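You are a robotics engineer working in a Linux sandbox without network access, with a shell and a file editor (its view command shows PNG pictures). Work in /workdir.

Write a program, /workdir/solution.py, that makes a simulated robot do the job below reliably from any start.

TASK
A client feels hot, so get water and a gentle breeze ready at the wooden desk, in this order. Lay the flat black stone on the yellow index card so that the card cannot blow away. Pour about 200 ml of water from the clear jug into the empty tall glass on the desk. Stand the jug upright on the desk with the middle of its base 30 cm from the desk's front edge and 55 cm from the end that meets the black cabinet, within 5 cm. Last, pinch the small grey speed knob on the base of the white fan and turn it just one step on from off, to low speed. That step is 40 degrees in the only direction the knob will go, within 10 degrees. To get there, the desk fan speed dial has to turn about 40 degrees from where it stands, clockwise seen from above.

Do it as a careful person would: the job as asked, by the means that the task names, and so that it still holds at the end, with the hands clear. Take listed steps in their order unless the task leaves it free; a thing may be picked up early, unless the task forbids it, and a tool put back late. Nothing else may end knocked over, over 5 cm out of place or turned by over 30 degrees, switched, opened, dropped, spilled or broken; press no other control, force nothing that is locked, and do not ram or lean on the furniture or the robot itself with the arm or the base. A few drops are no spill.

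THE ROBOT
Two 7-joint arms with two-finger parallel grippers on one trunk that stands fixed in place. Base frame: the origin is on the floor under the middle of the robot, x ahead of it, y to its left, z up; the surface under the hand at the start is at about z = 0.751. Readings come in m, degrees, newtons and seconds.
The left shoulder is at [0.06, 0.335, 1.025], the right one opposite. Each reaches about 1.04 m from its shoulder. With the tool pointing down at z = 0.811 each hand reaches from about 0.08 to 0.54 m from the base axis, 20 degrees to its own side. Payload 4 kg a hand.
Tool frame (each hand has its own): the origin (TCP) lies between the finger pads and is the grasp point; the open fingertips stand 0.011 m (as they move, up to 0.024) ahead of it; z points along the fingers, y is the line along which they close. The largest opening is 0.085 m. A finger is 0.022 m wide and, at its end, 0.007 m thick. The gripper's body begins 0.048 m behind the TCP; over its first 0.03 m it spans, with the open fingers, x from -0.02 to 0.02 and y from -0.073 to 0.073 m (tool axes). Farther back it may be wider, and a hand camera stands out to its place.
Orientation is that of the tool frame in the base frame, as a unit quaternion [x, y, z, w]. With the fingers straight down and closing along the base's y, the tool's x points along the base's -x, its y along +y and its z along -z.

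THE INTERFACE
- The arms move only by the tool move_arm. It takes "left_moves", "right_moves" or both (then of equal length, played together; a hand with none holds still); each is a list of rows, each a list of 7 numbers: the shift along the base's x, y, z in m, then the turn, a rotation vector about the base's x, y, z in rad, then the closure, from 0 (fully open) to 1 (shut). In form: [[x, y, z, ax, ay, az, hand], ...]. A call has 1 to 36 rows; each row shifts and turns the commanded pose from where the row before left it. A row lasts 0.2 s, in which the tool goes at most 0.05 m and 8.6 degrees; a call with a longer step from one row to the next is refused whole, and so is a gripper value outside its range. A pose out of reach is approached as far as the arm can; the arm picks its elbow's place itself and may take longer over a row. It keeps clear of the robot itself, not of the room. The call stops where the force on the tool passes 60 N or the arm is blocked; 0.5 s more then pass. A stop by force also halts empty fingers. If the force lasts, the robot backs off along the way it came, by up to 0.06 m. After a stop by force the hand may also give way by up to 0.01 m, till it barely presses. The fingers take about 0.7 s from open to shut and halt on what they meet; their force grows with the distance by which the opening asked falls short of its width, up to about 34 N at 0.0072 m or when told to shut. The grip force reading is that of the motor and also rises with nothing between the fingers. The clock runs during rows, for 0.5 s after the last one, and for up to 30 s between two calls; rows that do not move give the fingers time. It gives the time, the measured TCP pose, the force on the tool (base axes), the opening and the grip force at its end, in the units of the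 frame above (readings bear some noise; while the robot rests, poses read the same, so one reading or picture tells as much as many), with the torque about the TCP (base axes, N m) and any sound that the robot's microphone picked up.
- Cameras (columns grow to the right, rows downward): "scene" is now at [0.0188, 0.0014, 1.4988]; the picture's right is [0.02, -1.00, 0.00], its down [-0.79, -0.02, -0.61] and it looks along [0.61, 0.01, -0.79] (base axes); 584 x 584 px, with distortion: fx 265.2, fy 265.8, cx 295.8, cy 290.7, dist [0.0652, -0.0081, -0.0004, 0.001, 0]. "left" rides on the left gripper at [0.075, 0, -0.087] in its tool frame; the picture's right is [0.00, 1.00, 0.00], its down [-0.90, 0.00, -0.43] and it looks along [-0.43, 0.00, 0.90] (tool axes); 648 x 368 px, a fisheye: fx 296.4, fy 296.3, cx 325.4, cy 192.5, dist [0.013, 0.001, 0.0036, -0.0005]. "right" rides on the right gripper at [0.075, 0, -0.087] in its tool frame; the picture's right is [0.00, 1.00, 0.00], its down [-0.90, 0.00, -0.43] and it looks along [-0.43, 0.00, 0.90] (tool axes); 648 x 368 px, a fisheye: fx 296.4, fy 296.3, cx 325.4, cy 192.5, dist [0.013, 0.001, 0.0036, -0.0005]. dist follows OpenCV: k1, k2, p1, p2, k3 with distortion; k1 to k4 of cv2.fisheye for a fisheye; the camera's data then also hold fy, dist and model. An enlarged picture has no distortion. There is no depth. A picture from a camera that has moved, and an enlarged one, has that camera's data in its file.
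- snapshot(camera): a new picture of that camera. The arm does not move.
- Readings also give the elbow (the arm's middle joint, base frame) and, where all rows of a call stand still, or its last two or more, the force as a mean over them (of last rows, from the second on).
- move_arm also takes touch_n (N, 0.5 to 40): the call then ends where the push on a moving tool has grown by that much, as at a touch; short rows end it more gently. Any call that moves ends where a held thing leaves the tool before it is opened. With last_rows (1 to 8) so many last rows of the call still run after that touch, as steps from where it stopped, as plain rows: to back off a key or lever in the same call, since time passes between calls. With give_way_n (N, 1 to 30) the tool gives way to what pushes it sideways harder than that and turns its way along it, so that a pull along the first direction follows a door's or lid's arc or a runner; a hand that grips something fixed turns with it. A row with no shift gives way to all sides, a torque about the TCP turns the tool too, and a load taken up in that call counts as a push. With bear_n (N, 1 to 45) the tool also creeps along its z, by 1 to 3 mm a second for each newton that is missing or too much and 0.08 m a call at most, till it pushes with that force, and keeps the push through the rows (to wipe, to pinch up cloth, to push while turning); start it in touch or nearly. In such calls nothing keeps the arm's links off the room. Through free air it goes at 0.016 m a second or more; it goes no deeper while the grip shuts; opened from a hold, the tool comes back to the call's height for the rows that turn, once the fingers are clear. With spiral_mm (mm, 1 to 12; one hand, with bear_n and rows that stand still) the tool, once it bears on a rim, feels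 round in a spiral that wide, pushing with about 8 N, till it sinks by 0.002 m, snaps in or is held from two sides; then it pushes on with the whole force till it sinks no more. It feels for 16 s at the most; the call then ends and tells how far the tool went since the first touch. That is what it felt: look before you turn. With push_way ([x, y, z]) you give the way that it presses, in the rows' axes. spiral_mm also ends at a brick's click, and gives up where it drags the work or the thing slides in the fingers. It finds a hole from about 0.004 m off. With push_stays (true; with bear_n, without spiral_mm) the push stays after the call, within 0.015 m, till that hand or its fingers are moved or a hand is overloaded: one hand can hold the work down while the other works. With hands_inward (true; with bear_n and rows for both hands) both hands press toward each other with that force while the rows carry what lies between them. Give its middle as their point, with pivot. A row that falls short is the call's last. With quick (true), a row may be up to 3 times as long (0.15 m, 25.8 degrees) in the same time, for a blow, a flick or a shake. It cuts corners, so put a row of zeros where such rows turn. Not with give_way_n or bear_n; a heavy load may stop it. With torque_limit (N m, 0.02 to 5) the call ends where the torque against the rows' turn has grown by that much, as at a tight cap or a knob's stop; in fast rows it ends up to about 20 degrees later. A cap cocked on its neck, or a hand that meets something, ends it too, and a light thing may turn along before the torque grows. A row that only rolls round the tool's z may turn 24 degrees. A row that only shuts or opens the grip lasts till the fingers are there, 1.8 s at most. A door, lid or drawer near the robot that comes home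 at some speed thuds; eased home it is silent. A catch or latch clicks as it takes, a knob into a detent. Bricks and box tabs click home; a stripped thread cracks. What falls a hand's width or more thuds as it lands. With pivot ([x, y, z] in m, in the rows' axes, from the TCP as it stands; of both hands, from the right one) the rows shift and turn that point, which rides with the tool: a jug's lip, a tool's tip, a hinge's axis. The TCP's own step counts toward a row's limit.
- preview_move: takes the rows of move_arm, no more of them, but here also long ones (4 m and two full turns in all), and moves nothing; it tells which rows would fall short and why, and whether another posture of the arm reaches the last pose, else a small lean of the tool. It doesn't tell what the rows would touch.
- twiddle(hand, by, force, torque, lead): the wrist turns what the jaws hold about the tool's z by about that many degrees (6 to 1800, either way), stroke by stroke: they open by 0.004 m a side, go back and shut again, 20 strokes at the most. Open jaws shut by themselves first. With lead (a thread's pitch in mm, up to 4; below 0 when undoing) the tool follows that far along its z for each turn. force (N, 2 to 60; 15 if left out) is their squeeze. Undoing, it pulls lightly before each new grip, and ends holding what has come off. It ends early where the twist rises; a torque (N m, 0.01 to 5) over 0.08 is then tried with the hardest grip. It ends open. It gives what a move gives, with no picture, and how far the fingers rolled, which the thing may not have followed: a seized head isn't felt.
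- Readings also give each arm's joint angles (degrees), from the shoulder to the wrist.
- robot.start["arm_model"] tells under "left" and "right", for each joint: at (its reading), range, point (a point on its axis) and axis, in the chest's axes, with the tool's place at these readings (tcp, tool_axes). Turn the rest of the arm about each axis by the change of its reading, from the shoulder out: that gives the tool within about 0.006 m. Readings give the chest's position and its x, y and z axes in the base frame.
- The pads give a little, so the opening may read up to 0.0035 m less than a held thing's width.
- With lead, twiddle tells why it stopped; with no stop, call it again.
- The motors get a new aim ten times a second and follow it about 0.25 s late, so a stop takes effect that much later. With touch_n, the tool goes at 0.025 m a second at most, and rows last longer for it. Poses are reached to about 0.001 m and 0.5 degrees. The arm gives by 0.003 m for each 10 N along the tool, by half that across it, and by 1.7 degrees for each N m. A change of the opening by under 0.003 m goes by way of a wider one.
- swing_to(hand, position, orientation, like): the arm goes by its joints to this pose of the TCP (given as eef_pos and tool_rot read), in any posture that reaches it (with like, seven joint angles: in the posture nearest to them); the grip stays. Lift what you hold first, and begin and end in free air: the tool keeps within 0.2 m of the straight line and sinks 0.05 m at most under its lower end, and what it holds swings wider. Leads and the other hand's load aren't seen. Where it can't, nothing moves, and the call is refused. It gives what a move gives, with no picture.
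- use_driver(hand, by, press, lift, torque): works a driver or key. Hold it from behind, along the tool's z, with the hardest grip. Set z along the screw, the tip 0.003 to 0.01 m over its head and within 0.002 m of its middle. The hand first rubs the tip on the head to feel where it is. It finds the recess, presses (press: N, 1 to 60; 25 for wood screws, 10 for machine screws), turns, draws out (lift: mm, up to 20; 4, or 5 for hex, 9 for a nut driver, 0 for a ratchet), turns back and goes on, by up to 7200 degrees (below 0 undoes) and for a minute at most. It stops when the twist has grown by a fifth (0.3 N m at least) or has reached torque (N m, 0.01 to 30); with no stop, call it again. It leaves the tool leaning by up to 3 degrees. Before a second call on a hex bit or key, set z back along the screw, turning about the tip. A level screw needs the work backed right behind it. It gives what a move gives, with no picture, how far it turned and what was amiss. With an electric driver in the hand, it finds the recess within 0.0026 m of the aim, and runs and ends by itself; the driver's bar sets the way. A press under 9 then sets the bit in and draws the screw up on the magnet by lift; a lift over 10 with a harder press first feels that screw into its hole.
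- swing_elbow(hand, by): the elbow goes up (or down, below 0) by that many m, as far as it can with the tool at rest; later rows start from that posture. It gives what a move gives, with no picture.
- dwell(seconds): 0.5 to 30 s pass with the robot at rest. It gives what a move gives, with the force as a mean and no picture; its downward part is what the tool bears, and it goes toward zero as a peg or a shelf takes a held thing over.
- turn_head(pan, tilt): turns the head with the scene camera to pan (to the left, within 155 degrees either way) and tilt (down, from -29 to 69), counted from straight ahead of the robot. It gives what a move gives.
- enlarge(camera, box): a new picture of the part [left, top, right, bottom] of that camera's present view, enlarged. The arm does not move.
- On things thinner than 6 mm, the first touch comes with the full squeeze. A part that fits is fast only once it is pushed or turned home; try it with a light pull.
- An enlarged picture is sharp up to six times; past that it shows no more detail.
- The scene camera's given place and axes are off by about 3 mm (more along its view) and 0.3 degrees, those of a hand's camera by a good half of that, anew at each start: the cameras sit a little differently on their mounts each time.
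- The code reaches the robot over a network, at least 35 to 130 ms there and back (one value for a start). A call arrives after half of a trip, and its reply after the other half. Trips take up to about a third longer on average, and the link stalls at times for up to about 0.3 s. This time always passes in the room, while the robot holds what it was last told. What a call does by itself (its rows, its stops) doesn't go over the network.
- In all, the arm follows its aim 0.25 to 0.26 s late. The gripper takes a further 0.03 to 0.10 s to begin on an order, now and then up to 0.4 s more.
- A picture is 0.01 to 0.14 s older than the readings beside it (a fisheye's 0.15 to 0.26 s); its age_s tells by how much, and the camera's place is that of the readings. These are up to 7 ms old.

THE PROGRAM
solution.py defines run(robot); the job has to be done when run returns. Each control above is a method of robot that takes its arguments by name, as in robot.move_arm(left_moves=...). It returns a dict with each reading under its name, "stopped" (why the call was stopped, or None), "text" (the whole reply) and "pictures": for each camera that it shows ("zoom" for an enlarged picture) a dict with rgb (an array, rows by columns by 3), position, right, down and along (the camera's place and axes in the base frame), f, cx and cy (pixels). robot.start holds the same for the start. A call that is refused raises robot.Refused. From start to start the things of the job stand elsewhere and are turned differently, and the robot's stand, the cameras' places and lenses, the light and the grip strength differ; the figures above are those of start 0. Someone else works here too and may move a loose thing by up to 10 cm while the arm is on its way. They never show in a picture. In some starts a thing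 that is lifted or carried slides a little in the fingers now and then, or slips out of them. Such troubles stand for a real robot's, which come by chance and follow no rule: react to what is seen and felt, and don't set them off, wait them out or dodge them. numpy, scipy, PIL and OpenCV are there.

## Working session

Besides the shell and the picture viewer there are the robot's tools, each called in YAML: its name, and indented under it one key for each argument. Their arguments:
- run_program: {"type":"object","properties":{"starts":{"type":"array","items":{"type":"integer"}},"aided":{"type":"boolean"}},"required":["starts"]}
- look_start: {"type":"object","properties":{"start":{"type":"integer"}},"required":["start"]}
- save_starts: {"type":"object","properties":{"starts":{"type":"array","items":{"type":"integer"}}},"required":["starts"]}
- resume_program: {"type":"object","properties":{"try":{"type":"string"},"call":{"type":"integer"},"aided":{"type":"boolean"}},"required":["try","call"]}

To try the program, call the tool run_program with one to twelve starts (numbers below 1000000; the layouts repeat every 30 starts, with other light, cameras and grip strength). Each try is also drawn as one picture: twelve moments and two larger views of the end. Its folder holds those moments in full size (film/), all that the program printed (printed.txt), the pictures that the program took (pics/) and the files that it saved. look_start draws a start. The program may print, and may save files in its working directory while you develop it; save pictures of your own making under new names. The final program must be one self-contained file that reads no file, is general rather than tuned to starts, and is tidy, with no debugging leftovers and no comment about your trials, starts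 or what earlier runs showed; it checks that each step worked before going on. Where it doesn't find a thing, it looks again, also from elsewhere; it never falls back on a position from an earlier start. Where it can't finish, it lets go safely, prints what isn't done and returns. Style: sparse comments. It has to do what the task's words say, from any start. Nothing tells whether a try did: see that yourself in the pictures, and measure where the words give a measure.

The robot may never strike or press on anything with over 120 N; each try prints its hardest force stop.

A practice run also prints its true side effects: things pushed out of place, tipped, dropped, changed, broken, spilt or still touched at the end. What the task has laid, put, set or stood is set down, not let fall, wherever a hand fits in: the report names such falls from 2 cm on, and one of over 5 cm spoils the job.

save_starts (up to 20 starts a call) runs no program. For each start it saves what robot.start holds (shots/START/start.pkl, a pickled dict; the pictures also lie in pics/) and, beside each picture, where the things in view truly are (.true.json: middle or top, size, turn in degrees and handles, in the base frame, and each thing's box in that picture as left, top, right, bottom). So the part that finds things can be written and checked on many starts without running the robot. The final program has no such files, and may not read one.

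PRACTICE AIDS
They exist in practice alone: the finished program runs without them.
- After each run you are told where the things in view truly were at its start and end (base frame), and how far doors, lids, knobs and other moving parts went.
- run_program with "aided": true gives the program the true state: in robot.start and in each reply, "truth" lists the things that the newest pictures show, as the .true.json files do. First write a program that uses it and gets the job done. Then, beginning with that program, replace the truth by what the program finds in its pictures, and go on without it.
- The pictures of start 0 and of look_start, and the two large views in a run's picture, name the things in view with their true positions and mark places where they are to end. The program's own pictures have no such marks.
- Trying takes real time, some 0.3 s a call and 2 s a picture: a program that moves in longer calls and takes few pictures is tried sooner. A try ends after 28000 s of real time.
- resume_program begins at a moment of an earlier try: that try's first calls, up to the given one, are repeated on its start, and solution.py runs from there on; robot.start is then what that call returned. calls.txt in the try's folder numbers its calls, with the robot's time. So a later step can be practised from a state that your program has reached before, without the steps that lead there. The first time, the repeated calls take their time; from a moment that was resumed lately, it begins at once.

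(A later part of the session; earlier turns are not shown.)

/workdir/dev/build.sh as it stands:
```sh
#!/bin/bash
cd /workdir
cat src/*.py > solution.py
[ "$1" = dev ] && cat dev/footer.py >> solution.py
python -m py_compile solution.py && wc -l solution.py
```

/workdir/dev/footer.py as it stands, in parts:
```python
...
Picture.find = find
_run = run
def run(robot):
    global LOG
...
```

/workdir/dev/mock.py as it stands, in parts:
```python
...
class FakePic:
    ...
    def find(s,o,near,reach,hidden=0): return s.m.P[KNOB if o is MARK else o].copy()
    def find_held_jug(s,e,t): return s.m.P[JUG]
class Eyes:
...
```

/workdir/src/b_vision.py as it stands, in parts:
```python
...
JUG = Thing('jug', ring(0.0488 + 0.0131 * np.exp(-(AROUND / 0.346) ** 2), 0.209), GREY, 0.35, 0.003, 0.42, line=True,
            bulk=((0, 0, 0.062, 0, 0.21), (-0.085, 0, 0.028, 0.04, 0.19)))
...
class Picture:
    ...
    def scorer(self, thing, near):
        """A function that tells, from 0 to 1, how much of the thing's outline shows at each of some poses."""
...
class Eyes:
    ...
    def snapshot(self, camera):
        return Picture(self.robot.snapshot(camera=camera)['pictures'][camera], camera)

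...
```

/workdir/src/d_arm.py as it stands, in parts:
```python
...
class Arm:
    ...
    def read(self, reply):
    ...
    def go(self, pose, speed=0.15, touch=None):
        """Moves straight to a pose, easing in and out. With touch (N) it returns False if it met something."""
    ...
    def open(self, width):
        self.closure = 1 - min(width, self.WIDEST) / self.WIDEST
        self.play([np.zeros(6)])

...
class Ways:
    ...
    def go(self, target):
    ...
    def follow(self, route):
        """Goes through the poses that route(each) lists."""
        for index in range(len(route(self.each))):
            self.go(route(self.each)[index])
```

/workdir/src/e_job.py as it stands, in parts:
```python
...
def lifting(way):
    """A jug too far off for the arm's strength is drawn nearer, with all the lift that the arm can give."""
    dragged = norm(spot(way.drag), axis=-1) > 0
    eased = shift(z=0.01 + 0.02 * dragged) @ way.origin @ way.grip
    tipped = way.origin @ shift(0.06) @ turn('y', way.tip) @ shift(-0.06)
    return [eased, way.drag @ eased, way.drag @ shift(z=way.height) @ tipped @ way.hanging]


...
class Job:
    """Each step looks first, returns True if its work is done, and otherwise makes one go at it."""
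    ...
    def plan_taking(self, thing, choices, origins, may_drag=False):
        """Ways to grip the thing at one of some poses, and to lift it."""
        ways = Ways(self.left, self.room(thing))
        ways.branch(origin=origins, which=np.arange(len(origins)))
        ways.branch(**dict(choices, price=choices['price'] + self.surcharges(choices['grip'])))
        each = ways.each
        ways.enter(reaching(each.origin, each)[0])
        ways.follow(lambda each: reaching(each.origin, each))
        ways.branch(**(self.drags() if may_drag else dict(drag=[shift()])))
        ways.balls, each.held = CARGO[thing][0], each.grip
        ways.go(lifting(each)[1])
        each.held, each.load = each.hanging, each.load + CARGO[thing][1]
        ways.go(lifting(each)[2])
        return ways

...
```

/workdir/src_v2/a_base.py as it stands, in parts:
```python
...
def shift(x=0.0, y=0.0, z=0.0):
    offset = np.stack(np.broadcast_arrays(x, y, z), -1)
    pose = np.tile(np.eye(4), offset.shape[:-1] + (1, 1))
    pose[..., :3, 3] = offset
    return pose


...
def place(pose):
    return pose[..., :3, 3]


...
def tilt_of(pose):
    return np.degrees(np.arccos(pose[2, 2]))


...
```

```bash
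            raise Failed('the glass has been moved')
        return self.regrip(way, way.grip, picture) is not None
''')
sub(J,'''        if not self.watch_spout(way):
            raise''','''        if not self.watch_spout(way):
            self.failed.append(way.heading)
            raise''')
sub(J,'''        self.setbacks = 0
        for _ in range(9):''','''        for _ in range(12):''')
sub(J,'''                self.setbacks += 1
''','')
E
cd dev; sed -i 's/^            if r\[6\]<1:/            if r[6]<1:/' mock.py; (V=1 python mock.py 0 1 2 3 4 5 6 7 8 9 > /tmp/m1.txt 2>&1 &) ; V=1 python mock.py 10 11 12 13 14 15 16 17 18 19 > /tmp/m2.txt 2>&1; sleep 20; cat /tmp/m1.txt /tmp/m2.txt | cut -c1-210
```

```text
0 stone[0.3  0.34]-54 card[0.65 0.24]118 jug[0.82 0.05]-9 glass[0.29 0.02]56
    lay the stone on the card 0.63 price 0.35 [ 0.    0.29  0.    0.44  0.    0.    0.   -0.  ] rise=0.00 height=0.04 [0. 0.] [0.65 0.24] -102 q [-10.  38. -60.  65.  46. 100.  61.]
    set the stone down 0.2 price 0.07 [ 0.    0.    0.    0.34  0.    0.    0.11 -0.  ] rise=0.00 height=0.04 [0.65 0.24] 118 q [  -7.   28.  -12.   66.   -7.   79. -120.]
    move the jug 1.07 price 0.88 [ 0.    0.    0.    0.43  0.    0.    0.   -0.  ] rise=0.00 height=0.04 [-0.11  0.04] [0.54 0.17] -140 q [-13.  32. -18.  65. -20.  88.  99.]
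    set the jug down 0.59 price 0.42 [ 0.    0.    0.    0.38  0.    0.16  0.   -0.  ] rise=0.00 height=0.04 [0.54 0.17] -140 q [-12.  32. -18.  65. -20.  88.  98.]
    pour 0.66 price 0.08 [0.   0.   0.   0.41 0.   0.   0.   0.64] heading=-190.00 rise=0.10 height=0.04 [0. 0.] q [-43.  73. -91. 128.  32.  -3. 113.]
    pour 0.08 price 0.05 [0.   0.   0.   0.18 0.   0.   0.   0.  ] heading=-190.00 rise=0.10 height=0.04 q [-43.  73. -91. 128.  32.  -3. 113.]
Poured about 193 ml.
    set the jug down 0.07 price 0.03 [ 0.   0.   0.   0.2  0.   0.   0.  -0. ] rise=0.10 height=0.04 [0.51 0.05] -180 q [-50.  70. -90.  92.   6.  46.  89.]
    reach the fan's knob 0.22 price 0.06 [ 0.   0.   0.   0.4  0.   0.   0.  -0. ] heading=0.00 rise=0.00 q [ -1.  55. -43. 110. -62. -71.  44.]
All done.
   lay:0.6 set:0.2 move:1.1 set:0.6 pour:0.7 pour:0.1 set:0.1 reach:0.2 | ml 193 goal 0.040 card 0.160 worst 0.000 sim 374 cpu 51
1 stone[0.39 0.17]93 card[0.58 0.23]66 jug[0.95 0.09]-8 glass[ 0.43 -0.09]-45
    lay the stone on the card 0.26 price 0.06 [ 0.    0.    0.    0.44  0.    0.    0.   -0.  ] rise=0.00 height=0.04 [0. 0.] [0.58 0.23] 106 q [   6.   27.   -7.   65.    3.   88. -118.]
    set the stone down 0.18 price 0.04 [ 0.    0.    0.    0.38  0.    0.    0.   -0.  ] rise=0.00 height=0.04 [0.58 0.23] 106 q [   7.   27.   -6.   65.    3.   88. -118.]
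    move the jug 1.25 price 1.07 [ 0.    0.    0.    0.41  0.    0.12  0.   -0.  ] rise=0.00 height=0.04 [-0.22  0.08] [0.65 0.04] -60 q [-35.  42. -71.  85.   4.  49.  54.]
    set the jug down 0.42 price 0.37 [ 0.    0.    0.    0.2   0.    0.06  0.   -0.  ] rise=0.00 height=0.04 [0.65 0.04] -60 q [-37.  40. -73.  89.   4.  46.  52.]
    pour 0.29 price 0.17 [ 0.    0.    0.    0.35  0.    0.    0.   -0.  ] heading=-160.00 rise=0.10 height=0.04 [0. 0.] q [ 14.  29. -12. 127.  30. -58.  63.]
    pour 0.22 price 0.13 [0.   0.   0.   0.29 0.   0.   0.   0.  ] heading=-160.00 rise=0.10 height=0.04 q [ 14.  29. -13. 127.  30. -58.  63.]
Poured about 193 ml.
    set the jug down 0.12 price 0.04 [ 0.    0.    0.    0.28  0.    0.    0.   -0.  ] rise=0.10 height=0.04 [0.56 0.1 ] -160 q [-33.  29. -19. 106. 105. -64. -32.]
    reach the fan's knob 0.21 price 0.06 [ 0.   0.   0.   0.4  0.   0.   0.  -0. ] heading=0.00 rise=0.00 q [  2.  61. -49.  95. -64. -74.  54.]
All done.
   lay:0.3 set:0.2 move:1.3 set:0.4 pour:0.3 pour:0.2 set:0.1 reach:0.2 | ml 193 goal 0.040 card 0.053 worst 0.000 sim 363 cpu 49
2 stone[0.38 0.06]10 card[0.73 0.17]-83 jug[ 0.79 -0.05]1 glass[ 0.29 -0.14]-34
    lay the stone on the card 0.28 price 0.08 [ 0.    0.    0.    0.44  0.    0.    0.   -0.  ] rise=0.00 height=0.04 [0. 0.] [0.73 0.17] 37 q [ -6.  31. -36.  64.  17.  90. 117.]
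    set the stone down 0.21 price 0.06 [ 0.    0.    0.    0.39  0.    0.    0.   -0.  ] rise=0.00 height=0.04 [0.73 0.17] 37 q [ -6.  31. -36.  64.  17.  90. 117.]
    move the jug 1.06 price 0.88 [ 0.    0.    0.    0.42  0.    0.    0.   -0.  ] rise=0.00 height=0.04 [-0.17  0.06] [ 0.65 -0.  ] -60 q [-11.  39. -48.  64.  -1.  78.  72.]
    set the jug down 0.48 price 0.37 [ 0.    0.    0.    0.34  0.    0.    0.   -0.  ] rise=0.00 height=0.04 [ 0.65 -0.  ] -60 q [-11.  39. -48.  64.  -0.  78.  72.]
    pour 0.3 price 0.17 [ 0.    0.    0.    0.35  0.    0.    0.08 -0.  ] heading=-180.00 rise=0.10 height=0.04 [0. 0.] q [ 25.  28. -10. 129.  41. -62.  58.]
    pour 0.21 price 0.13 [0.   0.   0.   0.28 0.   0.   0.   0.  ] heading=-180.00 rise=0.10 height=0.04 q [ 25.  28. -11. 129.  41. -61.  58.]
Poured about 193 ml.
    set the jug down 0.12 price 0.04 [ 0.    0.    0.    0.27  0.    0.    0.   -0.  ] rise=0.10 height=0.04 [ 0.56 -0.  ] -160 q [-10.  25.  -6. 111.  91. -60. -30.]
    reach the fan's knob 0.22 price 0.06 [ 0.   0.   0.   0.4  0.   0.   0.  -0. ] heading=0.00 rise=0.00 q [ -3.  52. -34. 104. -60. -58.  46.]
All done.
   lay:0.3 set:0.2 move:1.1 set:0.5 pour:0.3 pour:0.2 set:0.1 reach:0.2 | ml 193 goal 0.040 card 0.145 worst 0.000 sim 367 cpu 50
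3 stone[0.4  0.26]55 card[0.46 0.05]-179 jug[0.62 0.14]93 glass[ 0.3  -0.24]-180
    slide the card 0.23 price 0.03 [ 0.    0.    0.    0.44  0.    0.    0.01 -0.  ] rise=0.00 q [  38.   31.    2.   99.   -1.   50. -127.]
    lay the stone on the card 0.27 price 0.08 [ 0.    0.    0.    0.44  0.    0.    0.   -0.  ] rise=0.00 height=0.04 [0. 0.] [0.4  0.05] 81 q [  35.   17.   -6.   80.    2.   83. -122.]
    set the stone down 0.18 price 0.05 [ 0.    0.    0.    0.36  0.    0.    0.   -0.  ] rise=0.00 height=0.04 [0.4  0.05] 81 q [  35.   17.   -6.   80.    2.   83. -122.]
    move the jug 0.76 price 0.56 [ 0.    0.    0.    0.44  0.    0.04  0.   -0.  ] rise=0.00 height=0.04 [0. 0.] [0.6  0.05] -140 q [ 53.  30.  10.  67.  25.  86. -97.]
    set the jug down 0.56 price 0.46 [ 0.    0.    0.    0.31  0.    0.    0.   -0.  ] rise=0.00 height=0.04 [0.6  0.05] -160 q [ 48.  21.   4.  81.  29.  71. -82.]
    pour 0.37 price 0.19 [0.   0.   0.   0.42 0.   0.   0.   0.03] heading=-150.00 rise=0.10 height=0.04 [0. 0.] q [ 33.  39. -50. 127. -34. -77. 107.]
    pour 0.28 price 0.17 [0.   0.   0.   0.34 0.   0.   0.   0.03] heading=-150.00 rise=0.10 height=0.04 q [ 33.  39. -50. 127. -34. -77. 107.]
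Poured about 193 ml.
    set the jug down 0.31 price 0.28 [ 0.    0.    0.    0.16  0.    0.    0.   -0.  ] rise=0.10 height=0.04 [0.53 0.04] -160 q [-60.  60. -89. 114.   2.  15.  82.]
    move the jug 0.35 price 0.17 [ 0.    0.    0.    0.43  0.    0.    0.   -0.  ] rise=0.00 height=0.04 [0. 0.] [0.53 0.05] -100 q [  61.   31.   15.   67.   20.   95. -113.]
    set the jug down 0.17 price 0.09 [ 0.    0.    0.    0.28  0.    0.    0.   -0.  ] rise=0.00 height=0.04 [0.53 0.06] 120 q [-24.  35. -57.  75.   6.  64.  51.]
    move the jug 0.32 price 0.14 [ 0.    0.    0.    0.43  0.    0.    0.   -0.  ] rise=0.00 height=0.04 [0. 0.] [0.53 0.05] 100 q [  15.   34.  -48.   65. -147.  -96.   58.]
    set the jug down 0.19 price 0.04 [ 0.    0.    0.    0.38  0.    0.    0.   -0.  ] rise=0.00 height=0.04 [0.53 0.05] 60 q [  -2.   30.  -61.   76. -144.  -87.   98.]
    reach the fan's knob 0.22 price 0.06 [ 0.   0.   0.   0.4  0.   0.   0.  -0. ] heading=0.00 rise=0.00 q [ -1.  55. -43. 110. -62. -71.  44.]
All done.
   slide:0.2 lay:0.3 set:0.2 move:0.8 set:0.6 pour:0.4 pour:0.3 set:0.3 move:0.3 set:0.2 move:0.3 set:0.2 reach:0.2 | ml 193 goal 0.026 card 0.033 worst 0.000 sim 513 cpu 56
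4 stone[0.34 0.25]-172 card[ 0.57 -0.02]-82 jug[0.91 0.07]161 glass[ 0.4  -0.33]-117
    slide the card 0.18 price 0.02 [ 0.    0.08  0.    0.39  0.    0.    0.   -0.  ] rise=0.00 q [  21.   57.  -31.   53. -153.  -76.   35.]
    lay the stone on the card 0.37 price 0.1 [ 0.    0.26  0.    0.45  0.    0.    0.   -0.  ] rise=0.00 height=0.04 [0. 0.] [ 0.6  -0.05] -122 q [  6.  38. -62.  64.  33.  95.  63.]
    set the stone down 0.23 price 0.06 [ 0.    0.    0.    0.41  0.    0.    0.   -0.  ] rise=0.00 height=0.04 [ 0.6  -0.05] -122 q [  5.  38. -63.  64.  34.  95.  63.]
    move the jug 2.03 price 1.53 [0.   0.   0.   0.41 0.   0.   0.   0.58] rise=0.00 height=0.04 [-0.19  0.  ] [0.6  0.18] -140 q [ 78.  56.  85.  68. -16.  79. -66.]
    set the jug down 1.23 price 1.02 [0.   0.   0.   0.36 0.   0.   0.27 0.11] rise=0.00 height=0.04 [0.54 0.18] -140 q [ 83.  56.  86.  68. -16.  82. -68.]
    pour 0.75 price 0.52 [0.   0.   0.   0.42 0.   0.02 0.   0.22] heading=-150.00 rise=0.10 height=0.12 [0. 0.] q [ 21.  62. -70. 103. -25. -72. 137.]
    pour 0.23 price 0.08 [0.   0.   0.   0.31 0.   0.03 0.   0.22] heading=-150.00 rise=0.10 height=0.12 q [ 22.  61. -70. 103. -25. -71. 136.]
Poured about 193 ml.
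    set the jug down 0.13 price 0.07 [ 0.    0.    0.    0.16  0.19  0.    0.   -0.  ] rise=0.10 height=0.12 [ 0.49 -0.  ] -160 q [-57.  47. -81. 121. -66.  14. 142.]
    reach the fan's knob 0.22 price 0.06 [ 0.    0.    0.    0.4   0.    0.    0.04 -0.  ] heading=0.00 rise=0.00 q [ -9.  55. -46. 114. -57. -70.  44.]
All done.
   slide:0.2 lay:0.4 set:0.2 move:2.0 set:1.2 pour:0.8 pour:0.2 set:0.1 reach:0.2 | ml 193 goal 0.029 card 0.026 worst 0.000 sim 406 cpu 79
5 stone[0.38 0.12]-50 card[0.52 0.3 ]-24 jug[0.82 0.11]114 glass[ 0.34 -0.23]101
    lay the stone on the card 0.27 price 0.07 [ 0.    0.    0.    0.44  0.    0.    0.   -0.  ] rise=0.00 height=0.04 [0. 0.] [0.52 0.3 ] -64 q [-13.  23. -25.  74.  10.  85.  53.]
    set the stone down 0.18 price 0.04 [ 0.    0.    0.    0.37  0.    0.    0.   -0.  ] rise=0.00 height=0.04 [0.52 0.3 ] -64 q [-13.  23. -25.  74.   9.  85.  53.]
    move the jug 1.02 price 0.81 [ 0.    0.    0.    0.43  0.    0.14  0.   -0.  ] rise=0.00 height=0.04 [-0.1   0.04] [0.6  0.05] -160 q [ 65.  28.  30.  73.  10.  62. -53.]
    set the jug down 0.53 price 0.47 [ 0.    0.    0.    0.25  0.    0.    0.   -0.  ] rise=0.00 height=0.04 [0.42 0.05] -180 q [ 81.   6.  18. 102.  27.  57. -66.]
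    pour 0.29 price 0.11 [ 0.    0.    0.    0.42  0.    0.    0.   -0.  ] heading=-150.00 rise=0.10 height=0.04 [0. 0.] q [ 25.  40. -50. 126. -28. -73. 107.]
    pour 0.19 price 0.09 [0.   0.   0.   0.32 0.   0.   0.   0.  ] heading=-150.00 rise=0.10 height=0.04 q [ 26.  40. -50. 126. -28. -73. 107.]
Poured about 193 ml.
    set the jug down 0.06 price 0.05 [ 0.    0.    0.    0.14  0.    0.    0.   -0.  ] rise=0.10 height=0.04 [0.51 0.05] -160 q [-64.  60. -91. 117.   0.  15.  84.]
    reach the fan's knob 0.22 price 0.06 [ 0.   0.   0.   0.4  0.   0.   0.  -0. ] heading=0.00 rise=0.00 q [ -1.  54. -43. 110. -62. -71.  44.]
All done.
   lay:0.3 set:0.2 move:1.0 set:0.5 pour:0.3 pour:0.2 set:0.1 reach:0.2 | ml 193 goal 0.040 card 0.185 worst 0.000 sim 354 cpu 60
6 stone[ 0.37 -0.03]146 card[0.6  0.01]-95 jug[0.92 0.06]-172 glass[ 0.3  -0.19]-74
    slide the card 0.19 price 0.03 [ 0.   0.   0.   0.4  0.   0.   0.  -0. ] rise=0.00 q [  18.   63.  -42.   42. -143.  -84.   20.]
    lay the stone on the card 0.27 price 0.08 [ 0.    0.    0.    0.44  0.    0.    0.   -0.  ] rise=0.00 height=0.04 [0. 0.] [ 0.63 -0.03] -135 q [ 26.  27. -10.  66.   4.  88. -80.]
    set the stone down 0.2 price 0.05 [ 0.    0.    0.    0.38  0.    0.    0.   -0.  ] rise=0.00 height=0.04 [ 0.63 -0.03] -135 q [ 26.  27. -10.  66.   4.  88. -80.]
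    move the jug 1.15 price 1.0 [ 0.    0.    0.    0.37  0.    0.06  0.08 -0.  ] rise=0.00 height=0.04 [-0.2   0.07] [0.65 0.17] -140 q [  44.   29.   -1.   78. -134.  -81.   74.]
    set the jug down 0.43 price 0.36 [ 0.    0.    0.    0.27  0.    0.    0.   -0.  ] rise=0.00 height=0.04 [0.59 0.17] -160 q [  42.    9.   -5.  108. -128.  -62.   79.]
    pour 0.25 price 0.07 [ 0.    0.    0.    0.43  0.    0.    0.   -0.  ] heading=-170.00 rise=0.10 height=0.04 [0. 0.] q [  6.  44. -59. 128.  -0. -55. 107.]
    pour 0.1 price 0.05 [0.   0.   0.   0.24 0.   0.   0.   0.  ] heading=-170.00 rise=0.10 height=0.04 q [  6.  44. -59. 128.  -0. -55. 107.]
Poured about 193 ml.
    set the jug down 0.04 price 0.04 [ 0.    0.    0.    0.08  0.    0.    0.   -0.  ] rise=0.10 height=0.04 [0.54 0.05] -160 q [-60.  60. -87. 110.  -3.  18.  88.]
    reach the fan's knob 0.22 price 0.06 [ 0.   0.   0.   0.4  0.   0.   0.  -0. ] heading=0.00 rise=0.00 q [-10.  68. -63. 100. -54. -82.  60.]
All done.
   slide:0.2 lay:0.3 set:0.2 move:1.1 set:0.4 pour:0.3 pour:0.1 set:0.0 reach:0.2 | ml 193 goal 0.029 card 0.028 worst 0.000 sim 401 cpu 62
7 stone[ 0.46 -0.02]151 card[0.51 0.21]169 jug[0.71 0.07]85 glass[ 0.33 -0.29]179
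    lay the stone on the card 0.25 price 0.06 [ 0.    0.    0.    0.44  0.    0.    0.   -0.  ] rise=0.00 height=0.04 [0. 0.] [0.51 0.21] -171 q [ 14.  21.  -1.  75.   0.  85. -24.]
    set the stone down 0.17 price 0.04 [ 0.    0.    0.    0.37  0.    0.    0.   -0.  ] rise=0.00 height=0.04 [0.51 0.21] -171 q [ 14.  21.  -1.  75.   0.  85. -24.]
    move the jug 1.27 price 1.09 [ 0.    0.    0.    0.43  0.    0.03  0.   -0.  ] rise=0.00 height=0.04 [0. 0.] [0.42 0.05] -160 q [  68.   31.   17.   67.   19.   95. -112.]
    set the jug down 1.1 price 0.99 [ 0.    0.    0.    0.33  0.    0.    0.   -0.  ] rise=0.00 height=0.04 [0.42 0.05] 160 q [ 70.  21.   6.  82.  29.  76. -91.]
    pour 0.83 price 0.59 [0.   0.   0.   0.44 0.   0.   0.   0.22] heading=-150.00 rise=0.10 height=0.12 [0. 0.] q [ 40.  39. -37. 116. -33. -67. 105.]
    pour 0.3 price 0.17 [0.   0.   0.   0.29 0.   0.   0.   0.22] heading=-150.00 rise=0.10 height=0.12 q [ 40.  39. -37. 116. -33. -67. 105.]
Poured about 193 ml.
    set the jug down 0.07 price 0.05 [ 0.    0.    0.    0.11  0.    0.    0.   -0.  ] rise=0.10 height=0.12 [0.51 0.05] -160 q [-64.  60. -92. 117.   4.  15.  80.]
    reach the fan's knob 0.22 price 0.06 [ 0.   0.   0.   0.4  0.   0.   0.  -0. ] heading=0.00 rise=0.00 q [ -1.  54. -43. 110. -62. -71.  44.]
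All done.
   lay:0.3 set:0.2 move:1.3 set:1.1 pour:0.8 pour:0.3 set:0.1 reach:0.2 | ml 193 goal 0.040 card 0.104 worst 0.000 sim 359 cpu 80
8 stone[0.33 0.26]-39 card[0.55 0.24]158 jug[0.82 0.03]-78 glass[0.3  0.01]78
    lay the stone on the card 0.41 price 0.08 [ 0.    0.37  0.    0.45  0.    0.    0.   -0.  ] rise=0.00 height=0.04 [0. 0.] [0.55 0.24] 18 q [-22.  48. -85.  64.  49. 103. 117.]
    set the stone down 0.26 price 0.05 [ 0.    0.13  0.    0.44  0.    0.    0.   -0.  ] rise=0.00 height=0.04 [0.55 0.24] 58 q [-22.  45. -79.  64.  45. 101.  80.]
    move the jug 0.97 price 0.79 [ 0.    0.    0.    0.43  0.    0.    0.   -0.  ] rise=0.00 height=0.04 [-0.1   0.08] [0.66 0.1 ] -120 q [-26.  44. -64.  64.   9.  88.  82.]
    set the jug down 0.45 price 0.4 [ 0.    0.    0.    0.23  0.    0.03  0.   -0.  ] rise=0.00 height=0.04 [0.72 0.1 ] -60 q [-11.  29. -43.  77.   8.  53.  24.]
    pour 0.33 price 0.17 [ 0.    0.    0.    0.36  0.    0.    0.16 -0.  ] heading=-190.00 rise=0.10 height=0.04 [0. 0.] q [ -3.  29. -13. 128.  79. -71.  47.]
    pour 0.23 price 0.13 [0.   0.   0.   0.32 0.   0.   0.   0.  ] heading=-190.00 rise=0.10 height=0.04 q [ -3.  29. -13. 128.  79. -71.  47.]
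Poured about 193 ml.
    set the jug down 0.15 price 0.05 [ 0.    0.    0.    0.33  0.    0.    0.   -0.  ] rise=0.10 height=0.04 [0.51 0.1 ] -160 q [-20.  22.   3. 116. 100. -75. -26.]
    reach the fan's knob 0.21 price 0.06 [ 0.   0.   0.   0.4  0.   0.   0.  -0. ] heading=0.00 rise=0.00 q [  7.  55. -41. 105. -67. -71.  44.]
All done.
   lay:0.4 set:0.3 move:1.0 set:0.5 pour:0.3 pour:0.2 set:0.2 reach:0.2 | ml 193 goal 0.040 card 0.086 worst 0.000 sim 365 cpu 43
< truncated lines 116-125 >
....]
All done.
   lay:0.3 set:0.2 move:0.9 set:0.4 pour:0.3 pour:0.2 set:0.1 reach:0.2 | ml 193 goal 0.040 card 0.123 worst 0.000 sim 353 cpu 54
11 stone[0.37 0.34]147 card[0.61 0.17]-178 jug[0.95 0.08]165 glass[ 0.43 -0.18]12
    lay the stone on the card 0.27 price 0.08 [ 0.    0.03  0.    0.44  0.    0.    0.   -0.  ] rise=0.00 height=0.04 [0. 0.] [0.61 0.17] 122 q [  8.  27. -15.  65.   7.  88.  36.]
    set the stone down 0.19 price 0.04 [ 0.    0.    0.    0.38  0.    0.    0.   -0.  ] rise=0.00 height=0.04 [0.61 0.17] 142 q [12. 27. -8. 65.  3. 88. 19.]
    move the jug 1.43 price 1.08 [0.   0.34 0.   0.41 0.   0.23 0.   0.12] rise=0.00 height=0.04 [-0.26 -0.1 ] [ 0.65 -0.01] -160 q [ 87.  27.  59.  95. -12.  28. -16.]
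    set the jug down 0.43 price 0.32 [ 0.    0.    0.    0.13  0.    0.25  0.19 -0.  ] rise=0.00 height=0.04 [ 0.65 -0.01] -160 q [ 88.  29.  60.  93. -13.  30. -18.]
    pour 0.23 price 0.06 [ 0.    0.    0.    0.41  0.    0.    0.   -0.  ] heading=-160.00 rise=0.10 height=0.04 [0. 0.] q [  1.  44. -52. 118.   3. -49. 101.]
    pour 0.08 price 0.03 [0.   0.   0.   0.21 0.   0.   0.   0.  ] heading=-160.00 rise=0.10 height=0.04 q [  1.  44. -52. 118.   3. -49. 101.]
Poured about 193 ml.
    set the jug down 0.04 price 0.04 [ 0.    0.    0.    0.08  0.    0.    0.   -0.  ] rise=0.10 height=0.04 [0.56 0.05] -160 q [-58.  61. -88. 108.   3.  19.  83.]
    reach the fan's knob 0.22 price 0.06 [ 0.   0.   0.   0.4  0.   0.   0.  -0. ] heading=0.00 rise=0.00 q [-10.  68. -62. 100. -54. -82.  60.]
All done.
   lay:0.3 set:0.2 move:1.4 set:0.4 pour:0.2 pour:0.1 set:0.0 reach:0.2 | ml 193 goal 0.040 card 0.068 worst 0.047 sim 358 cpu 41
12 stone[0.35 0.35]-94 card[0.63 0.21]-48 jug[0.6 0. ]-42 glass[ 0.38 -0.37]74
    lay the stone on the card 0.32 price 0.08 [ 0.    0.17  0.    0.44  0.    0.    0.07 -0.  ] rise=0.00 height=0.04 [0. 0.] [0.63 0.21] -148 q [-141.  -36. -117.   64.  -32.   96.  -18.]
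    set the stone down 0.22 price 0.05 [ 0.    0.    0.    0.4   0.    0.    0.07 -0.  ] rise=0.00 height=0.04 [0.63 0.21] 152 q [-146.  -33. -131.   64.  -24.   93.   37.]
    move the jug 1.57 price 1.37 [ 0.    0.02  0.    0.45  0.    0.    0.   -0.  ] rise=0.00 height=0.04 [0. 0.] [0.6  0.05] -140 q [-19.  43. -61.  64.   7.  95.  95.]
    set the jug down 1.44 price 1.25 [ 0.    0.    0.    0.44  0.    0.    0.   -0.  ] rise=0.00 height=0.04 [0.6  0.05] -140 q [-20.  43. -61.  64.   7.  95.  96.]
    pour 1.14 price 0.55 [0.   0.   0.   0.41 0.   0.43 0.   0.49] heading=-150.00 rise=0.10 height=0.12 [0. 0.] q [ 29.  60. -65.  97. -28. -70. 135.]
    pour 0.64 price 0.12 [0.   0.   0.   0.3  0.   0.43 0.   0.49] heading=-150.00 rise=0.10 height=0.12 q [ 29.  60. -64.  97. -29. -70. 134.]
Poured about 193 ml.
    set the jug down 0.1 price 0.07 [ 0.    0.    0.    0.16  0.    0.    0.   -0.  ] rise=0.10 height=0.12 [0.51 0.05] -160 q [-63.  46. -77. 117. -52.  24. 132.]
    reach the fan's knob 0.22 price 0.06 [ 0.   0.   0.   0.4  0.   0.   0.  -0. ] heading=0.00 rise=0.00 q [ -1.  54. -43. 110. -62. -71.  44.]
All done.
   lay:0.3 set:0.2 move:1.6 set:1.4 pour:1.1 pour:0.6 set:0.1 reach:0.2 | ml 193 goal 0.040 card 0.135 worst 0.000 sim 370 cpu 76
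13 stone[0.45 0.29]-117 card[0.52 0.09]7 jug[0.72 0.11]48 glass[0.27 0.04]-132
    slide the card 0.22 price 0.03 [ 0.    0.    0.    0.44  0.    0.    0.   -0.  ] rise=0.00 q [ 21.  36.  -3.  89.   2.  55. -92.]
    lay the stone on the card 0.28 price 0.09 [ 0.    0.    0.    0.44  0.    0.    0.   -0.  ] rise=0.00 height=0.04 [0. 0.] [0.55 0.13] 167 q [ -3.  34. -50.  64.  25.  92. 153.]
    set the stone down 0.22 price 0.06 [ 0.   0.   0.   0.4  0.   0.   0.  -0. ] rise=0.00 height=0.04 [0.55 0.13] 167 q [ -3.  34. -49.  64.  25.  92. 153.]
    move the jug 0.88 price 0.59 [ 0.    0.    0.    0.44  0.    0.31  0.   -0.  ] rise=0.00 height=0.04 [0. 0.] [0.54 0.29] -160 q [ 36.  24.   8.  77.  27.  79. -93.]
    set the jug down 0.58 price 0.49 [0.   0.   0.   0.3  0.   0.   0.   0.03] rise=0.00 height=0.04 [0.48 0.29] -180 q [ 36.  10.  -1.  96.  32.  69. -87.]
    pour 0.26 price 0.07 [ 0.    0.    0.    0.44  0.    0.    0.   -0.  ] heading=-200.00 rise=0.10 height=0.04 [0. 0.] q [-42.  81. -98. 124.  33.  13. 116.]
    pour 0.11 price 0.04 [0.   0.   0.   0.27 0.   0.   0.   0.  ] heading=-200.00 rise=0.10 height=0.04 q [-42.  81. -98. 124.  33.  13. 116.]
Poured about 193 ml.
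    set the jug down 0.08 price 0.03 [ 0.    0.    0.    0.22  0.    0.    0.   -0.  ] rise=0.10 height=0.04 [0.51 0.02] -180 q [-48.  70. -91.  92.   9.  43.  86.]
    move the jug 0.3 price 0.13 [0.  0.  0.  0.4 0.  0.  0.  0.1] rise=0.00 height=0.04 [0. 0.] [0.51 0.02] -180 q [  28.   28.  -47.   81. -132.  -91.   68.]
    set the jug down 0.17 price 0.02 [ 0.    0.    0.    0.39  0.    0.    0.   -0.  ] rise=0.00 height=0.04 [0.51 0.02] -180 q [  25.   25.  -48.   85. -133.  -89.   68.]
    reach the fan's knob 0.22 price 0.06 [ 0.   0.   0.   0.4  0.   0.   0.  -0. ] heading=0.00 rise=0.00 q [ -1.  54. -43. 110. -62. -71.  44.]
All done.
   slide:0.2 lay:0.3 set:0.2 move:0.9 set:0.6 pour:0.3 pour:0.1 set:0.1 move:0.3 set:0.2 reach:0.2 | ml 193 goal 0.009 card 0.049 worst 0.000 sim 453 cpu 48
14 stone[0.35 0.2 ]71 card[0.64 0.09]-10 jug[0.9  0.02]-75 glass[ 0.37 -0.32]-132
    lay the stone on the card 0.28 price 0.09 [ 0.    0.    0.    0.44  0.    0.    0.   -0.  ] rise=0.00 height=0.04 [0. 0.] [0.64 0.09] 130 q [  22.   27.   -0.   66.    0.   88. -153.]
    set the stone down 0.2 price 0.05 [ 0.    0.    0.    0.38  0.    0.    0.   -0.  ] rise=0.00 height=0.04 [0.64 0.09] 130 q [  23.   27.    1.   66.   -0.   88. -152.]
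    move the jug 1.45 price 1.26 [ 0.    0.    0.    0.42  0.    0.13  0.   -0.  ] rise=0.00 height=0.04 [-0.19 -0.07] [ 0.65 -0.06] -120 q [-19.  53. -72.  64.   7.  78.  74.]
    set the jug down 0.69 price 0.62 [ 0.    0.    0.    0.26  0.    0.06  0.   -0.  ] rise=0.00 height=0.04 [ 0.65 -0.06] -100 q [-20.  48. -69.  72.   7.  59.  59.]
    pour 0.64 price 0.39 [0.   0.32 0.   0.37 0.   0.14 0.   0.  ] heading=-140.00 rise=0.10 height=0.04 [0. 0.] q [ 62.  37. -10. 108. -47. -60.  99.]
    pour 0.44 price 0.35 [0.   0.   0.   0.26 0.   0.14 0.   0.  ] heading=-140.00 rise=0.10 height=0.04 q [ 62.  37. -10. 108. -47. -60.  99.]
Poured about 193 ml.
    set the jug down 0.1 price 0.07 [ 0.    0.    0.    0.17  0.    0.    0.   -0.  ] rise=0.10 height=0.04 [ 0.56 -0.  ] -160 q [-51.  69. -96. 110.  54.  18.  33.]
    reach the fan's knob 0.22 price 0.06 [ 0.   0.   0.   0.4  0.   0.   0.  -0. ] heading=0.00 rise=0.00 q [ -3.  52. -34. 105. -60. -58.  46.]
All done.
   lay:0.3 set:0.2 move:1.5 set:0.7 pour:0.6 pour:0.4 set:0.1 reach:0.2 | ml 193 goal 0.040 card 0.048 worst 0.000 sim 357 cpu 53
15 stone[0.3  0.27]-32 card[0.69 0.18]44 jug[ 0.69 -0.01]-171 glass[ 0.42 -0.31]-28
    lay the stone on the card 0.54 price 0.34 [ 0.    0.    0.    0.45  0.    0.    0.   -0.  ] rise=0.00 height=0.04 [0. 0.] [0.69 0.18] 84 q [ 13.  28.  16.  66. -22.  89. -82.]
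    set the stone down 0.19 price 0.07 [ 0.    0.    0.    0.34  0.    0.    0.   -0.  ] rise=0.00 height=0.04 [0.69 0.18] -176 q [ -9.  35. -50.  66.  36.  79. 139.]
    move the jug 0.89 price 0.67 [ 0.    0.    0.    0.43  0.    0.18  0.   -0.  ] rise=0.00 height=0.04 [0. 0.] [ 0.65 -0.  ] -140 q [ 77.  39.  60.  68.  -4.  82. -76.]
    set the jug down 0.69 price 0.59 [ 0.    0.    0.    0.31  0.    0.06  0.   -0.  ] rise=0.00 height=0.04 [ 0.65 -0.  ] -160 q [ 73.  37.  55.  68.  -4.  72. -58.]
    pour 0.54 price 0.24 [0.   0.   0.   0.42 0.   0.12 0.   0.33] heading=-140.00 rise=0.10 height=0.04 [0. 0.] q [ 28.  56. -62. 104. -34. -80. 129.]
    pour 0.46 price 0.21 [0.   0.   0.   0.35 0.   0.12 0.   0.33] heading=-140.00 rise=0.10 height=0.04 q [ 28.  56. -62. 104. -34. -80. 129.]
Poured about 193 ml.
    set the jug down 0.12 price 0.05 [0.   0.   0.   0.22 0.   0.   0.   0.14] rise=0.10 height=0.04 [ 0.56 -0.  ] -160 q [-51.  53. -79. 110. -35.  14. 114.]
    reach the fan's knob 0.22 price 0.06 [ 0.   0.   0.   0.4  0.   0.   0.  -0. ] heading=0.00 rise=0.00 q [ -3.  52. -34. 104. -60. -58.  46.]
All done.
   lay:0.5 set:0.2 move:0.9 set:0.7 pour:0.5 pour:0.5 set:0.1 reach:0.2 | ml 193 goal 0.040 card 0.128 worst 0.000 sim 357 cpu 53
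16 stone[0.24 0.11]-5 card[0.66 0.19]105 jug[0.86 0.04]8 glass[ 0.28 -0.21]-94
    lay the stone on the card 0.39 price 0.1 [ 0.    0.31  0.    0.44  0.    0.    0.   -0.  ] rise=0.00 height=0.04 [0. 0.] [0.66 0.19] 65 q [-11.  34. -48.  64.  24.  92.  84.]
    set the stone down 0.21 price 0.05 [ 0.    0.08  0.    0.39  0.    0.    0.02 -0.  ] rise=0.00 height=0.04 [0.66 0.19] 105 q [ -7.  31. -37.  65.  18.  90.  48.]
    move the jug 1.14 price 0.95 [ 0.    0.    0.    0.42  0.    0.09  0.   -0.  ] rise=0.00 height=0.04 [-0.21  0.  ] [ 0.6  -0.01] -60 q [-13.  43. -62.  64.  11.  77.  63.]
    set the jug down 0.5 price 0.39 [ 0.    0.    0.    0.33  0.    0.02  0.   -0.  ] rise=0.00 height=0.04 [ 0.6  -0.01] -60 q [-15.  42. -63.  67.  10.  76.  63.]
    pour 0.31 price 0.15 [0.   0.1  0.   0.38 0.   0.   0.   0.1 ] heading=-160.00 rise=0.10 height=0.04 [0. 0.] q [ 61.  27.   2. 132.  -8. -61.  71.]
    pour 0.25 price 0.12 [0.   0.1  0.   0.33 0.   0.   0.   0.1 ] heading=-160.00 rise=0.10 height=0.04 q [ 61.  27.   2. 132.  -9. -61.  71.]
Poured about 193 ml.
    set the jug down 0.13 price 0.05 [ 0.    0.    0.    0.28  0.    0.    0.   -0.  ] rise=0.10 height=0.04 [0.51 0.05] -160 q [-25.  21. -13. 118.  96. -63. -26.]
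    reach the fan's knob 0.22 price 0.06 [ 0.   0.   0.   0.4  0.   0.   0.  -0. ] heading=0.00 rise=0.00 q [ -1.  54. -43. 110. -62. -71.  44.]
All done.
   lay:0.4 set:0.2 move:1.1 set:0.5 pour:0.3 pour:0.2 set:0.1 reach:0.2 | ml 193 goal 0.040 card 0.120 worst 0.000 sim 372 cpu 58
17 stone[ 0.36 -0.  ]177 card[0.55 0.02]-111 jug[0.88 0.09]101 glass[ 0.41 -0.21]-83
    slide the card 0.22 price 0.02 [ 0.    0.    0.    0.44  0.    0.    0.   -0.  ] rise=0.00 q [ 36.  46.  -0.  69.   0.  65. -45.]
    lay the stone on the card 0.25 price 0.06 [ 0.    0.    0.    0.44  0.    0.    0.   -0.  ] rise=0.00 height=0.04 [0. 0.] [ 0.52 -0.04] 169 q [ 32.  27. -12.  66.   5.  88. -31.]
    set the stone down 0.18 price 0.03 [ 0.    0.    0.    0.38  0.    0.    0.   -0.  ] rise=0.00 height=0.04 [ 0.52 -0.04] 169 q [ 32.  27. -12.  66.   5.  88. -31.]
    move the jug 1.2 price 1.01 [ 0.    0.    0.    0.42  0.    0.12  0.   -0.  ] rise=0.00 height=0.04 [-0.16  0.06] [0.53 0.17] -160 q [ 52.  31.  18.  67.  21.  87. -98.]
    set the jug down 0.61 price 0.5 [ 0.    0.    0.    0.33  0.    0.09  0.   -0.  ] rise=0.00 height=0.04 [0.53 0.17] -180 q [ 52.  26.  12.  74.  25.  76. -86.]
    pour 0.36 price 0.08 [0.   0.   0.   0.44 0.   0.   0.   0.3 ] heading=-150.00 rise=0.10 height=0.04 [0. 0.] q [ 17.  41. -47. 121. -19. -63. 106.]
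    pour 0.22 price 0.05 [0.   0.   0.   0.27 0.   0.   0.   0.3 ] heading=-150.00 rise=0.10 height=0.04 q [ 17.  41. -47. 121. -19. -63. 106.]
Poured about 193 ml.
    set the jug down 0.17 price 0.07 [0.   0.   0.   0.24 0.   0.   0.   0.21] rise=0.10 height=0.04 [0.56 0.07] -180 q [-47.  69. -84.  80.   0.  54.  96.]
    move the jug 0.27 price 0.14 [ 0.    0.    0.    0.36  0.    0.    0.   -0.  ] rise=0.00 height=0.04 [0. 0.] [0.56 0.07] 160 q [  12.   17.  -40.   92. -138.  -66.  101.]
    set the jug down 0.11 price 0.03 [0.   0.   0.   0.28 0.   0.   0.   0.  ] rise=0.00 height=0.04 [0.56 0.07] 160 q [   9.   15.  -40.   95. -140.  -64.  103.]
    reach the fan's knob 0.22 price 0.06 [ 0.   0.   0.   0.4  0.   0.   0.  -0. ] heading=0.00 rise=0.00 q [-10.  68. -62. 100. -54. -82.  60.]
All done.
   slide:0.2 lay:0.3 set:0.2 move:1.2 set:0.6 pour:0.4 pour:0.2 set:0.2 move:0.3 set:0.1 reach:0.2 | ml 193 goal 0.041 card 0.042 worst 0.000 sim 452 cpu 61
18 stone[ 0.34 -0.01]125 card[0.66 0.08]-119 jug[0.86 0.06]26 glass[ 0.47 -0.24]-173
    lay the stone on the card 0.28 price 0.08 [ 0.    0.    0.    0.44  0.    0.    0.   -0.  ] rise=0.00 height=0.04 [0. 0.] [0.67 0.11] 81 q [  1.  31. -36.  65.  17.  90.  66.]
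    set the stone down 0.21 price 0.06 [ 0.    0.    0.    0.39  0.    0.    0.   -0.  ] rise=0.00 height=0.04 [0.67 0.11] -99 q [ 32.  27.  21.  66. -10.  88. -93.]
    move the jug 1.97 price 1.12 [0.   0.   0.   0.42 0.   0.6  0.   0.57] rise=0.00 height=0.04 [-0.11 -0.04] [0.53 0.17] -40 q [ -73.   46. -102.  109.   32.   41.   18.]
    set the jug down 1.11 price 0.57 [0.   0.   0.   0.18 0.   0.44 0.   0.57] rise=0.00 height=0.04 [0.53 0.17] -40 q [-72.  47. -99. 106.  31.  42.  21.]
    pour 0.38 price 0.15 [ 0.    0.    0.    0.43  0.    0.24  0.   -0.  ] heading=-140.00 rise=0.10 height=0.04 [0. 0.] q [ 62.  35.  13. 112. -25. -49.  76.]
    pour 0.3 price 0.11 [0.   0.   0.   0.36 0.   0.24 0.   0.  ] heading=-140.00 rise=0.10 height=0.04 q [ 62.  35.  13. 112. -25. -49.  76.]
Poured about 193 ml.
    set the jug down 0.11 price 0.08 [ 0.    0.    0.    0.18  0.    0.    0.   -0.  ] rise=0.10 height=0.04 [0.53 0.05] -160 q [-51.  35. -54. 112. 110. -41. -35.]
    reach the fan's knob 0.32 price 0.06 [ 0.    0.    0.    0.4   0.    0.    0.32 -0.  ] heading=0.00 rise=0.00 q [-10.  68. -62. 100. -54. -82.  60.]
All done.
   lay:0.3 set:0.2 move:2.0 set:1.1 pour:0.4 pour:0.3 set:0.1 reach:0.3 | ml 193 goal 0.019 card 0.030 worst 0.000 sim 371 cpu 58
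19 stone[0.52 0.06]-24 card[ 0.59 -0.07]28 jug[0.8 0. ]166 glass[ 0.32 -0.04]93
    lay the stone on the card 0.27 price 0.07 [ 0.    0.    0.    0.44  0.    0.    0.   -0.  ] rise=0.00 height=0.04 [0. 0.] [ 0.59 -0.07] 28 q [ 31.  27. -11.  66.   5.  88. -69.]
    set the stone down 0.19 price 0.05 [ 0.    0.    0.    0.38  0.    0.    0.   -0.  ] rise=0.00 height=0.04 [ 0.59 -0.07] 28 q [ 31.  27. -10.  66.   5.  88. -69.]
    move the jug 0.97 price 0.79 [ 0.    0.    0.    0.43  0.    0.    0.   -0.  ] rise=0.00 height=0.04 [-0.11  0.04] [0.59 0.12] -160 q [ 73.  35.  56.  72.   1.  81. -80.]
    set the jug down 0.44 price 0.36 [ 0.    0.    0.    0.28  0.    0.    0.   -0.  ] rise=0.00 height=0.04 [0.59 0.12] -180 q [ 80.  21.  56.  90.  10.  63. -66.]
    pour 0.26 price 0.06 [ 0.    0.    0.    0.44  0.    0.    0.   -0.  ] heading=-190.00 rise=0.10 height=0.04 [0. 0.] q [-32.  70. -86. 122.  32.  -8. 110.]
    pour 0.09 price 0.04 [0.   0.   0.   0.22 0.   0.   0.   0.  ] heading=-190.00 rise=0.10 height=0.04 q [-32.  70. -86. 122.  32.  -8. 110.]
Poured about 193 ml.
    set the jug down 0.08 price 0.03 [0.   0.   0.   0.21 0.   0.   0.   0.08] rise=0.10 height=0.04 [0.54 0.03] -180 q [-44.  71. -89.  84.   8.  48.  88.]
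    reach the fan's knob 0.22 price 0.06 [ 0.   0.   0.   0.4  0.   0.   0.  -0. ] heading=0.00 rise=0.00 q [ -3.  52. -34. 104. -60. -58.  46.]
All done.
   lay:0.3 set:0.2 move:1.0 set:0.4 pour:0.3 pour:0.1 set:0.1 reach:0.2 | ml 193 goal 0.041 card 0.056 worst 0.000 sim 353 cpu 47
```

```bash
cd /workdir; python - <<'E'
def sub(f,a,b,n=1):
    s=open(f).read();assert s.count(a)==n,(f,a,s.count(a));open(f,'w').write(s.replace(a,b))
sub('src/e_job.py','''        ways.go(lifting(each)[1])
''','''        ways.follow(lambda each: lifting(each)[:2])
''')
sub('dev/mock.py',"def find_held_jug(s,e,t): return s.m.P[JUG]","def find_held_jug(s,e,t): return s.m.P[JUG] if s.m.P[JUG][2,2]<0.75 else e")
sub('dev/footer.py',"_run = run\n",'''_held = Picture.find_held_jug
def held(s, expected, tool):
    seen = _held(s, expected, tool)
    if seen is None: print(f'[{len(LOG.log)}]   held jug not seen', s.camera)
    else:
        sc = s.scorer(JUG, place(seen @ shift(z=0.209)))(seen[None])[0]
        print(f'[{len(LOG.log)}]   held {s.camera} {sc:.2f} tilt {tilt_of(expected):.0f} -> {tilt_of(seen):.0f} foot', (1000 * (place(seen) - place(expected))).round())
    return seen
Picture.find_held_jug = held
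_true = Job.hangs_true
def hangs_true(s, way):
    if not way.rise: s.eyes.snapshot('left')
    return _true(s, way)
Job.hangs_true = hangs_true
_run = run
''')
E
cd dev; (python mock.py 11 1 4 > /tmp/m1.txt 2>&1 &) ; python mock.py 18 6 14 > /tmp/m2.txt 2>&1; sleep 10; cat /tmp/m1.txt /tmp/m2.txt | cut -c1-210; ./build.sh dev
```

```text
11 stone[0.37 0.34]147 card[0.61 0.17]-178 jug[0.95 0.08]165 glass[ 0.43 -0.18]12
Poured about 193 ml.
All done.
   lay:0.3 set:0.2 move:1.4 set:0.5 pour:0.2 pour:0.1 set:0.0 reach:0.2 | ml 193 goal 0.005 card 0.079 worst 0.000 sim 356 cpu 43
1 stone[0.39 0.17]93 card[0.58 0.23]66 jug[0.95 0.09]-8 glass[ 0.43 -0.09]-45
Poured about 193 ml.
All done.
   lay:0.3 set:0.2 move:1.3 set:0.4 pour:0.3 pour:0.2 set:0.1 reach:0.2 | ml 193 goal 0.005 card 0.075 worst 0.000 sim 364 cpu 39
4 stone[0.34 0.25]-172 card[ 0.57 -0.02]-82 jug[0.91 0.07]161 glass[ 0.4  -0.33]-117
    move the jug 2.03 price 1.53 [0.   0.   0.   0.41 0.   0.   0.   0.58] rise=0.00 height=0.04 [-0.19  0.  ] [0.6  0.18] -140 q [ 78.  56.  85.  68. -16.  79. -66.]
Poured about 193 ml.
All done.
   slide:0.2 lay:0.4 set:0.2 move:2.0 set:1.1 pour:0.7 pour:0.2 set:0.2 reach:0.2 | ml 193 goal 0.007 card 0.061 worst 0.000 sim 407 cpu 81
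18 stone[ 0.34 -0.01]125 card[0.66 0.08]-119 jug[0.86 0.06]26 glass[ 0.47 -0.24]-173
    move the jug 1.98 price 1.12 [0.   0.   0.   0.42 0.   0.6  0.   0.57] rise=0.00 height=0.04 [-0.11 -0.04] [0.53 0.17] -40 q [ -73.   46. -102.  109.   32.   41.   18.]
Poured about 193 ml.
All done.
   lay:0.3 set:0.2 move:2.0 set:1.1 pour:0.4 pour:0.3 set:0.1 reach:0.3 | ml 193 goal 0.018 card 0.060 worst 0.000 sim 371 cpu 49
6 stone[ 0.37 -0.03]146 card[0.6  0.01]-95 jug[0.92 0.06]-172 glass[ 0.3  -0.19]-74
Poured about 193 ml.
All done.
   slide:0.2 lay:0.3 set:0.2 move:1.1 set:0.4 pour:0.2 pour:0.1 set:0.0 reach:0.2 | ml 193 goal 0.007 card 0.059 worst 0.000 sim 400 cpu 57
14 stone[0.35 0.2 ]71 card[0.64 0.09]-10 jug[0.9  0.02]-75 glass[ 0.37 -0.32]-132
    move the jug 1.67 price 1.27 [ 0.    0.46  0.    0.42  0.    0.13  0.   -0.  ] rise=0.00 height=0.04 [-0.19 -0.07] [ 0.65 -0.06] -120 q [-19.  54. -72.  64.   7.  78.  74.]
Poured about 193 ml.
All done.
   lay:0.3 set:0.2 move:1.7 set:0.7 pour:0.6 pour:0.5 set:0.1 reach:0.2 | ml 193 goal 0.005 card 0.066 worst 0.000 sim 358 cpu 47
1216 solution.py
```

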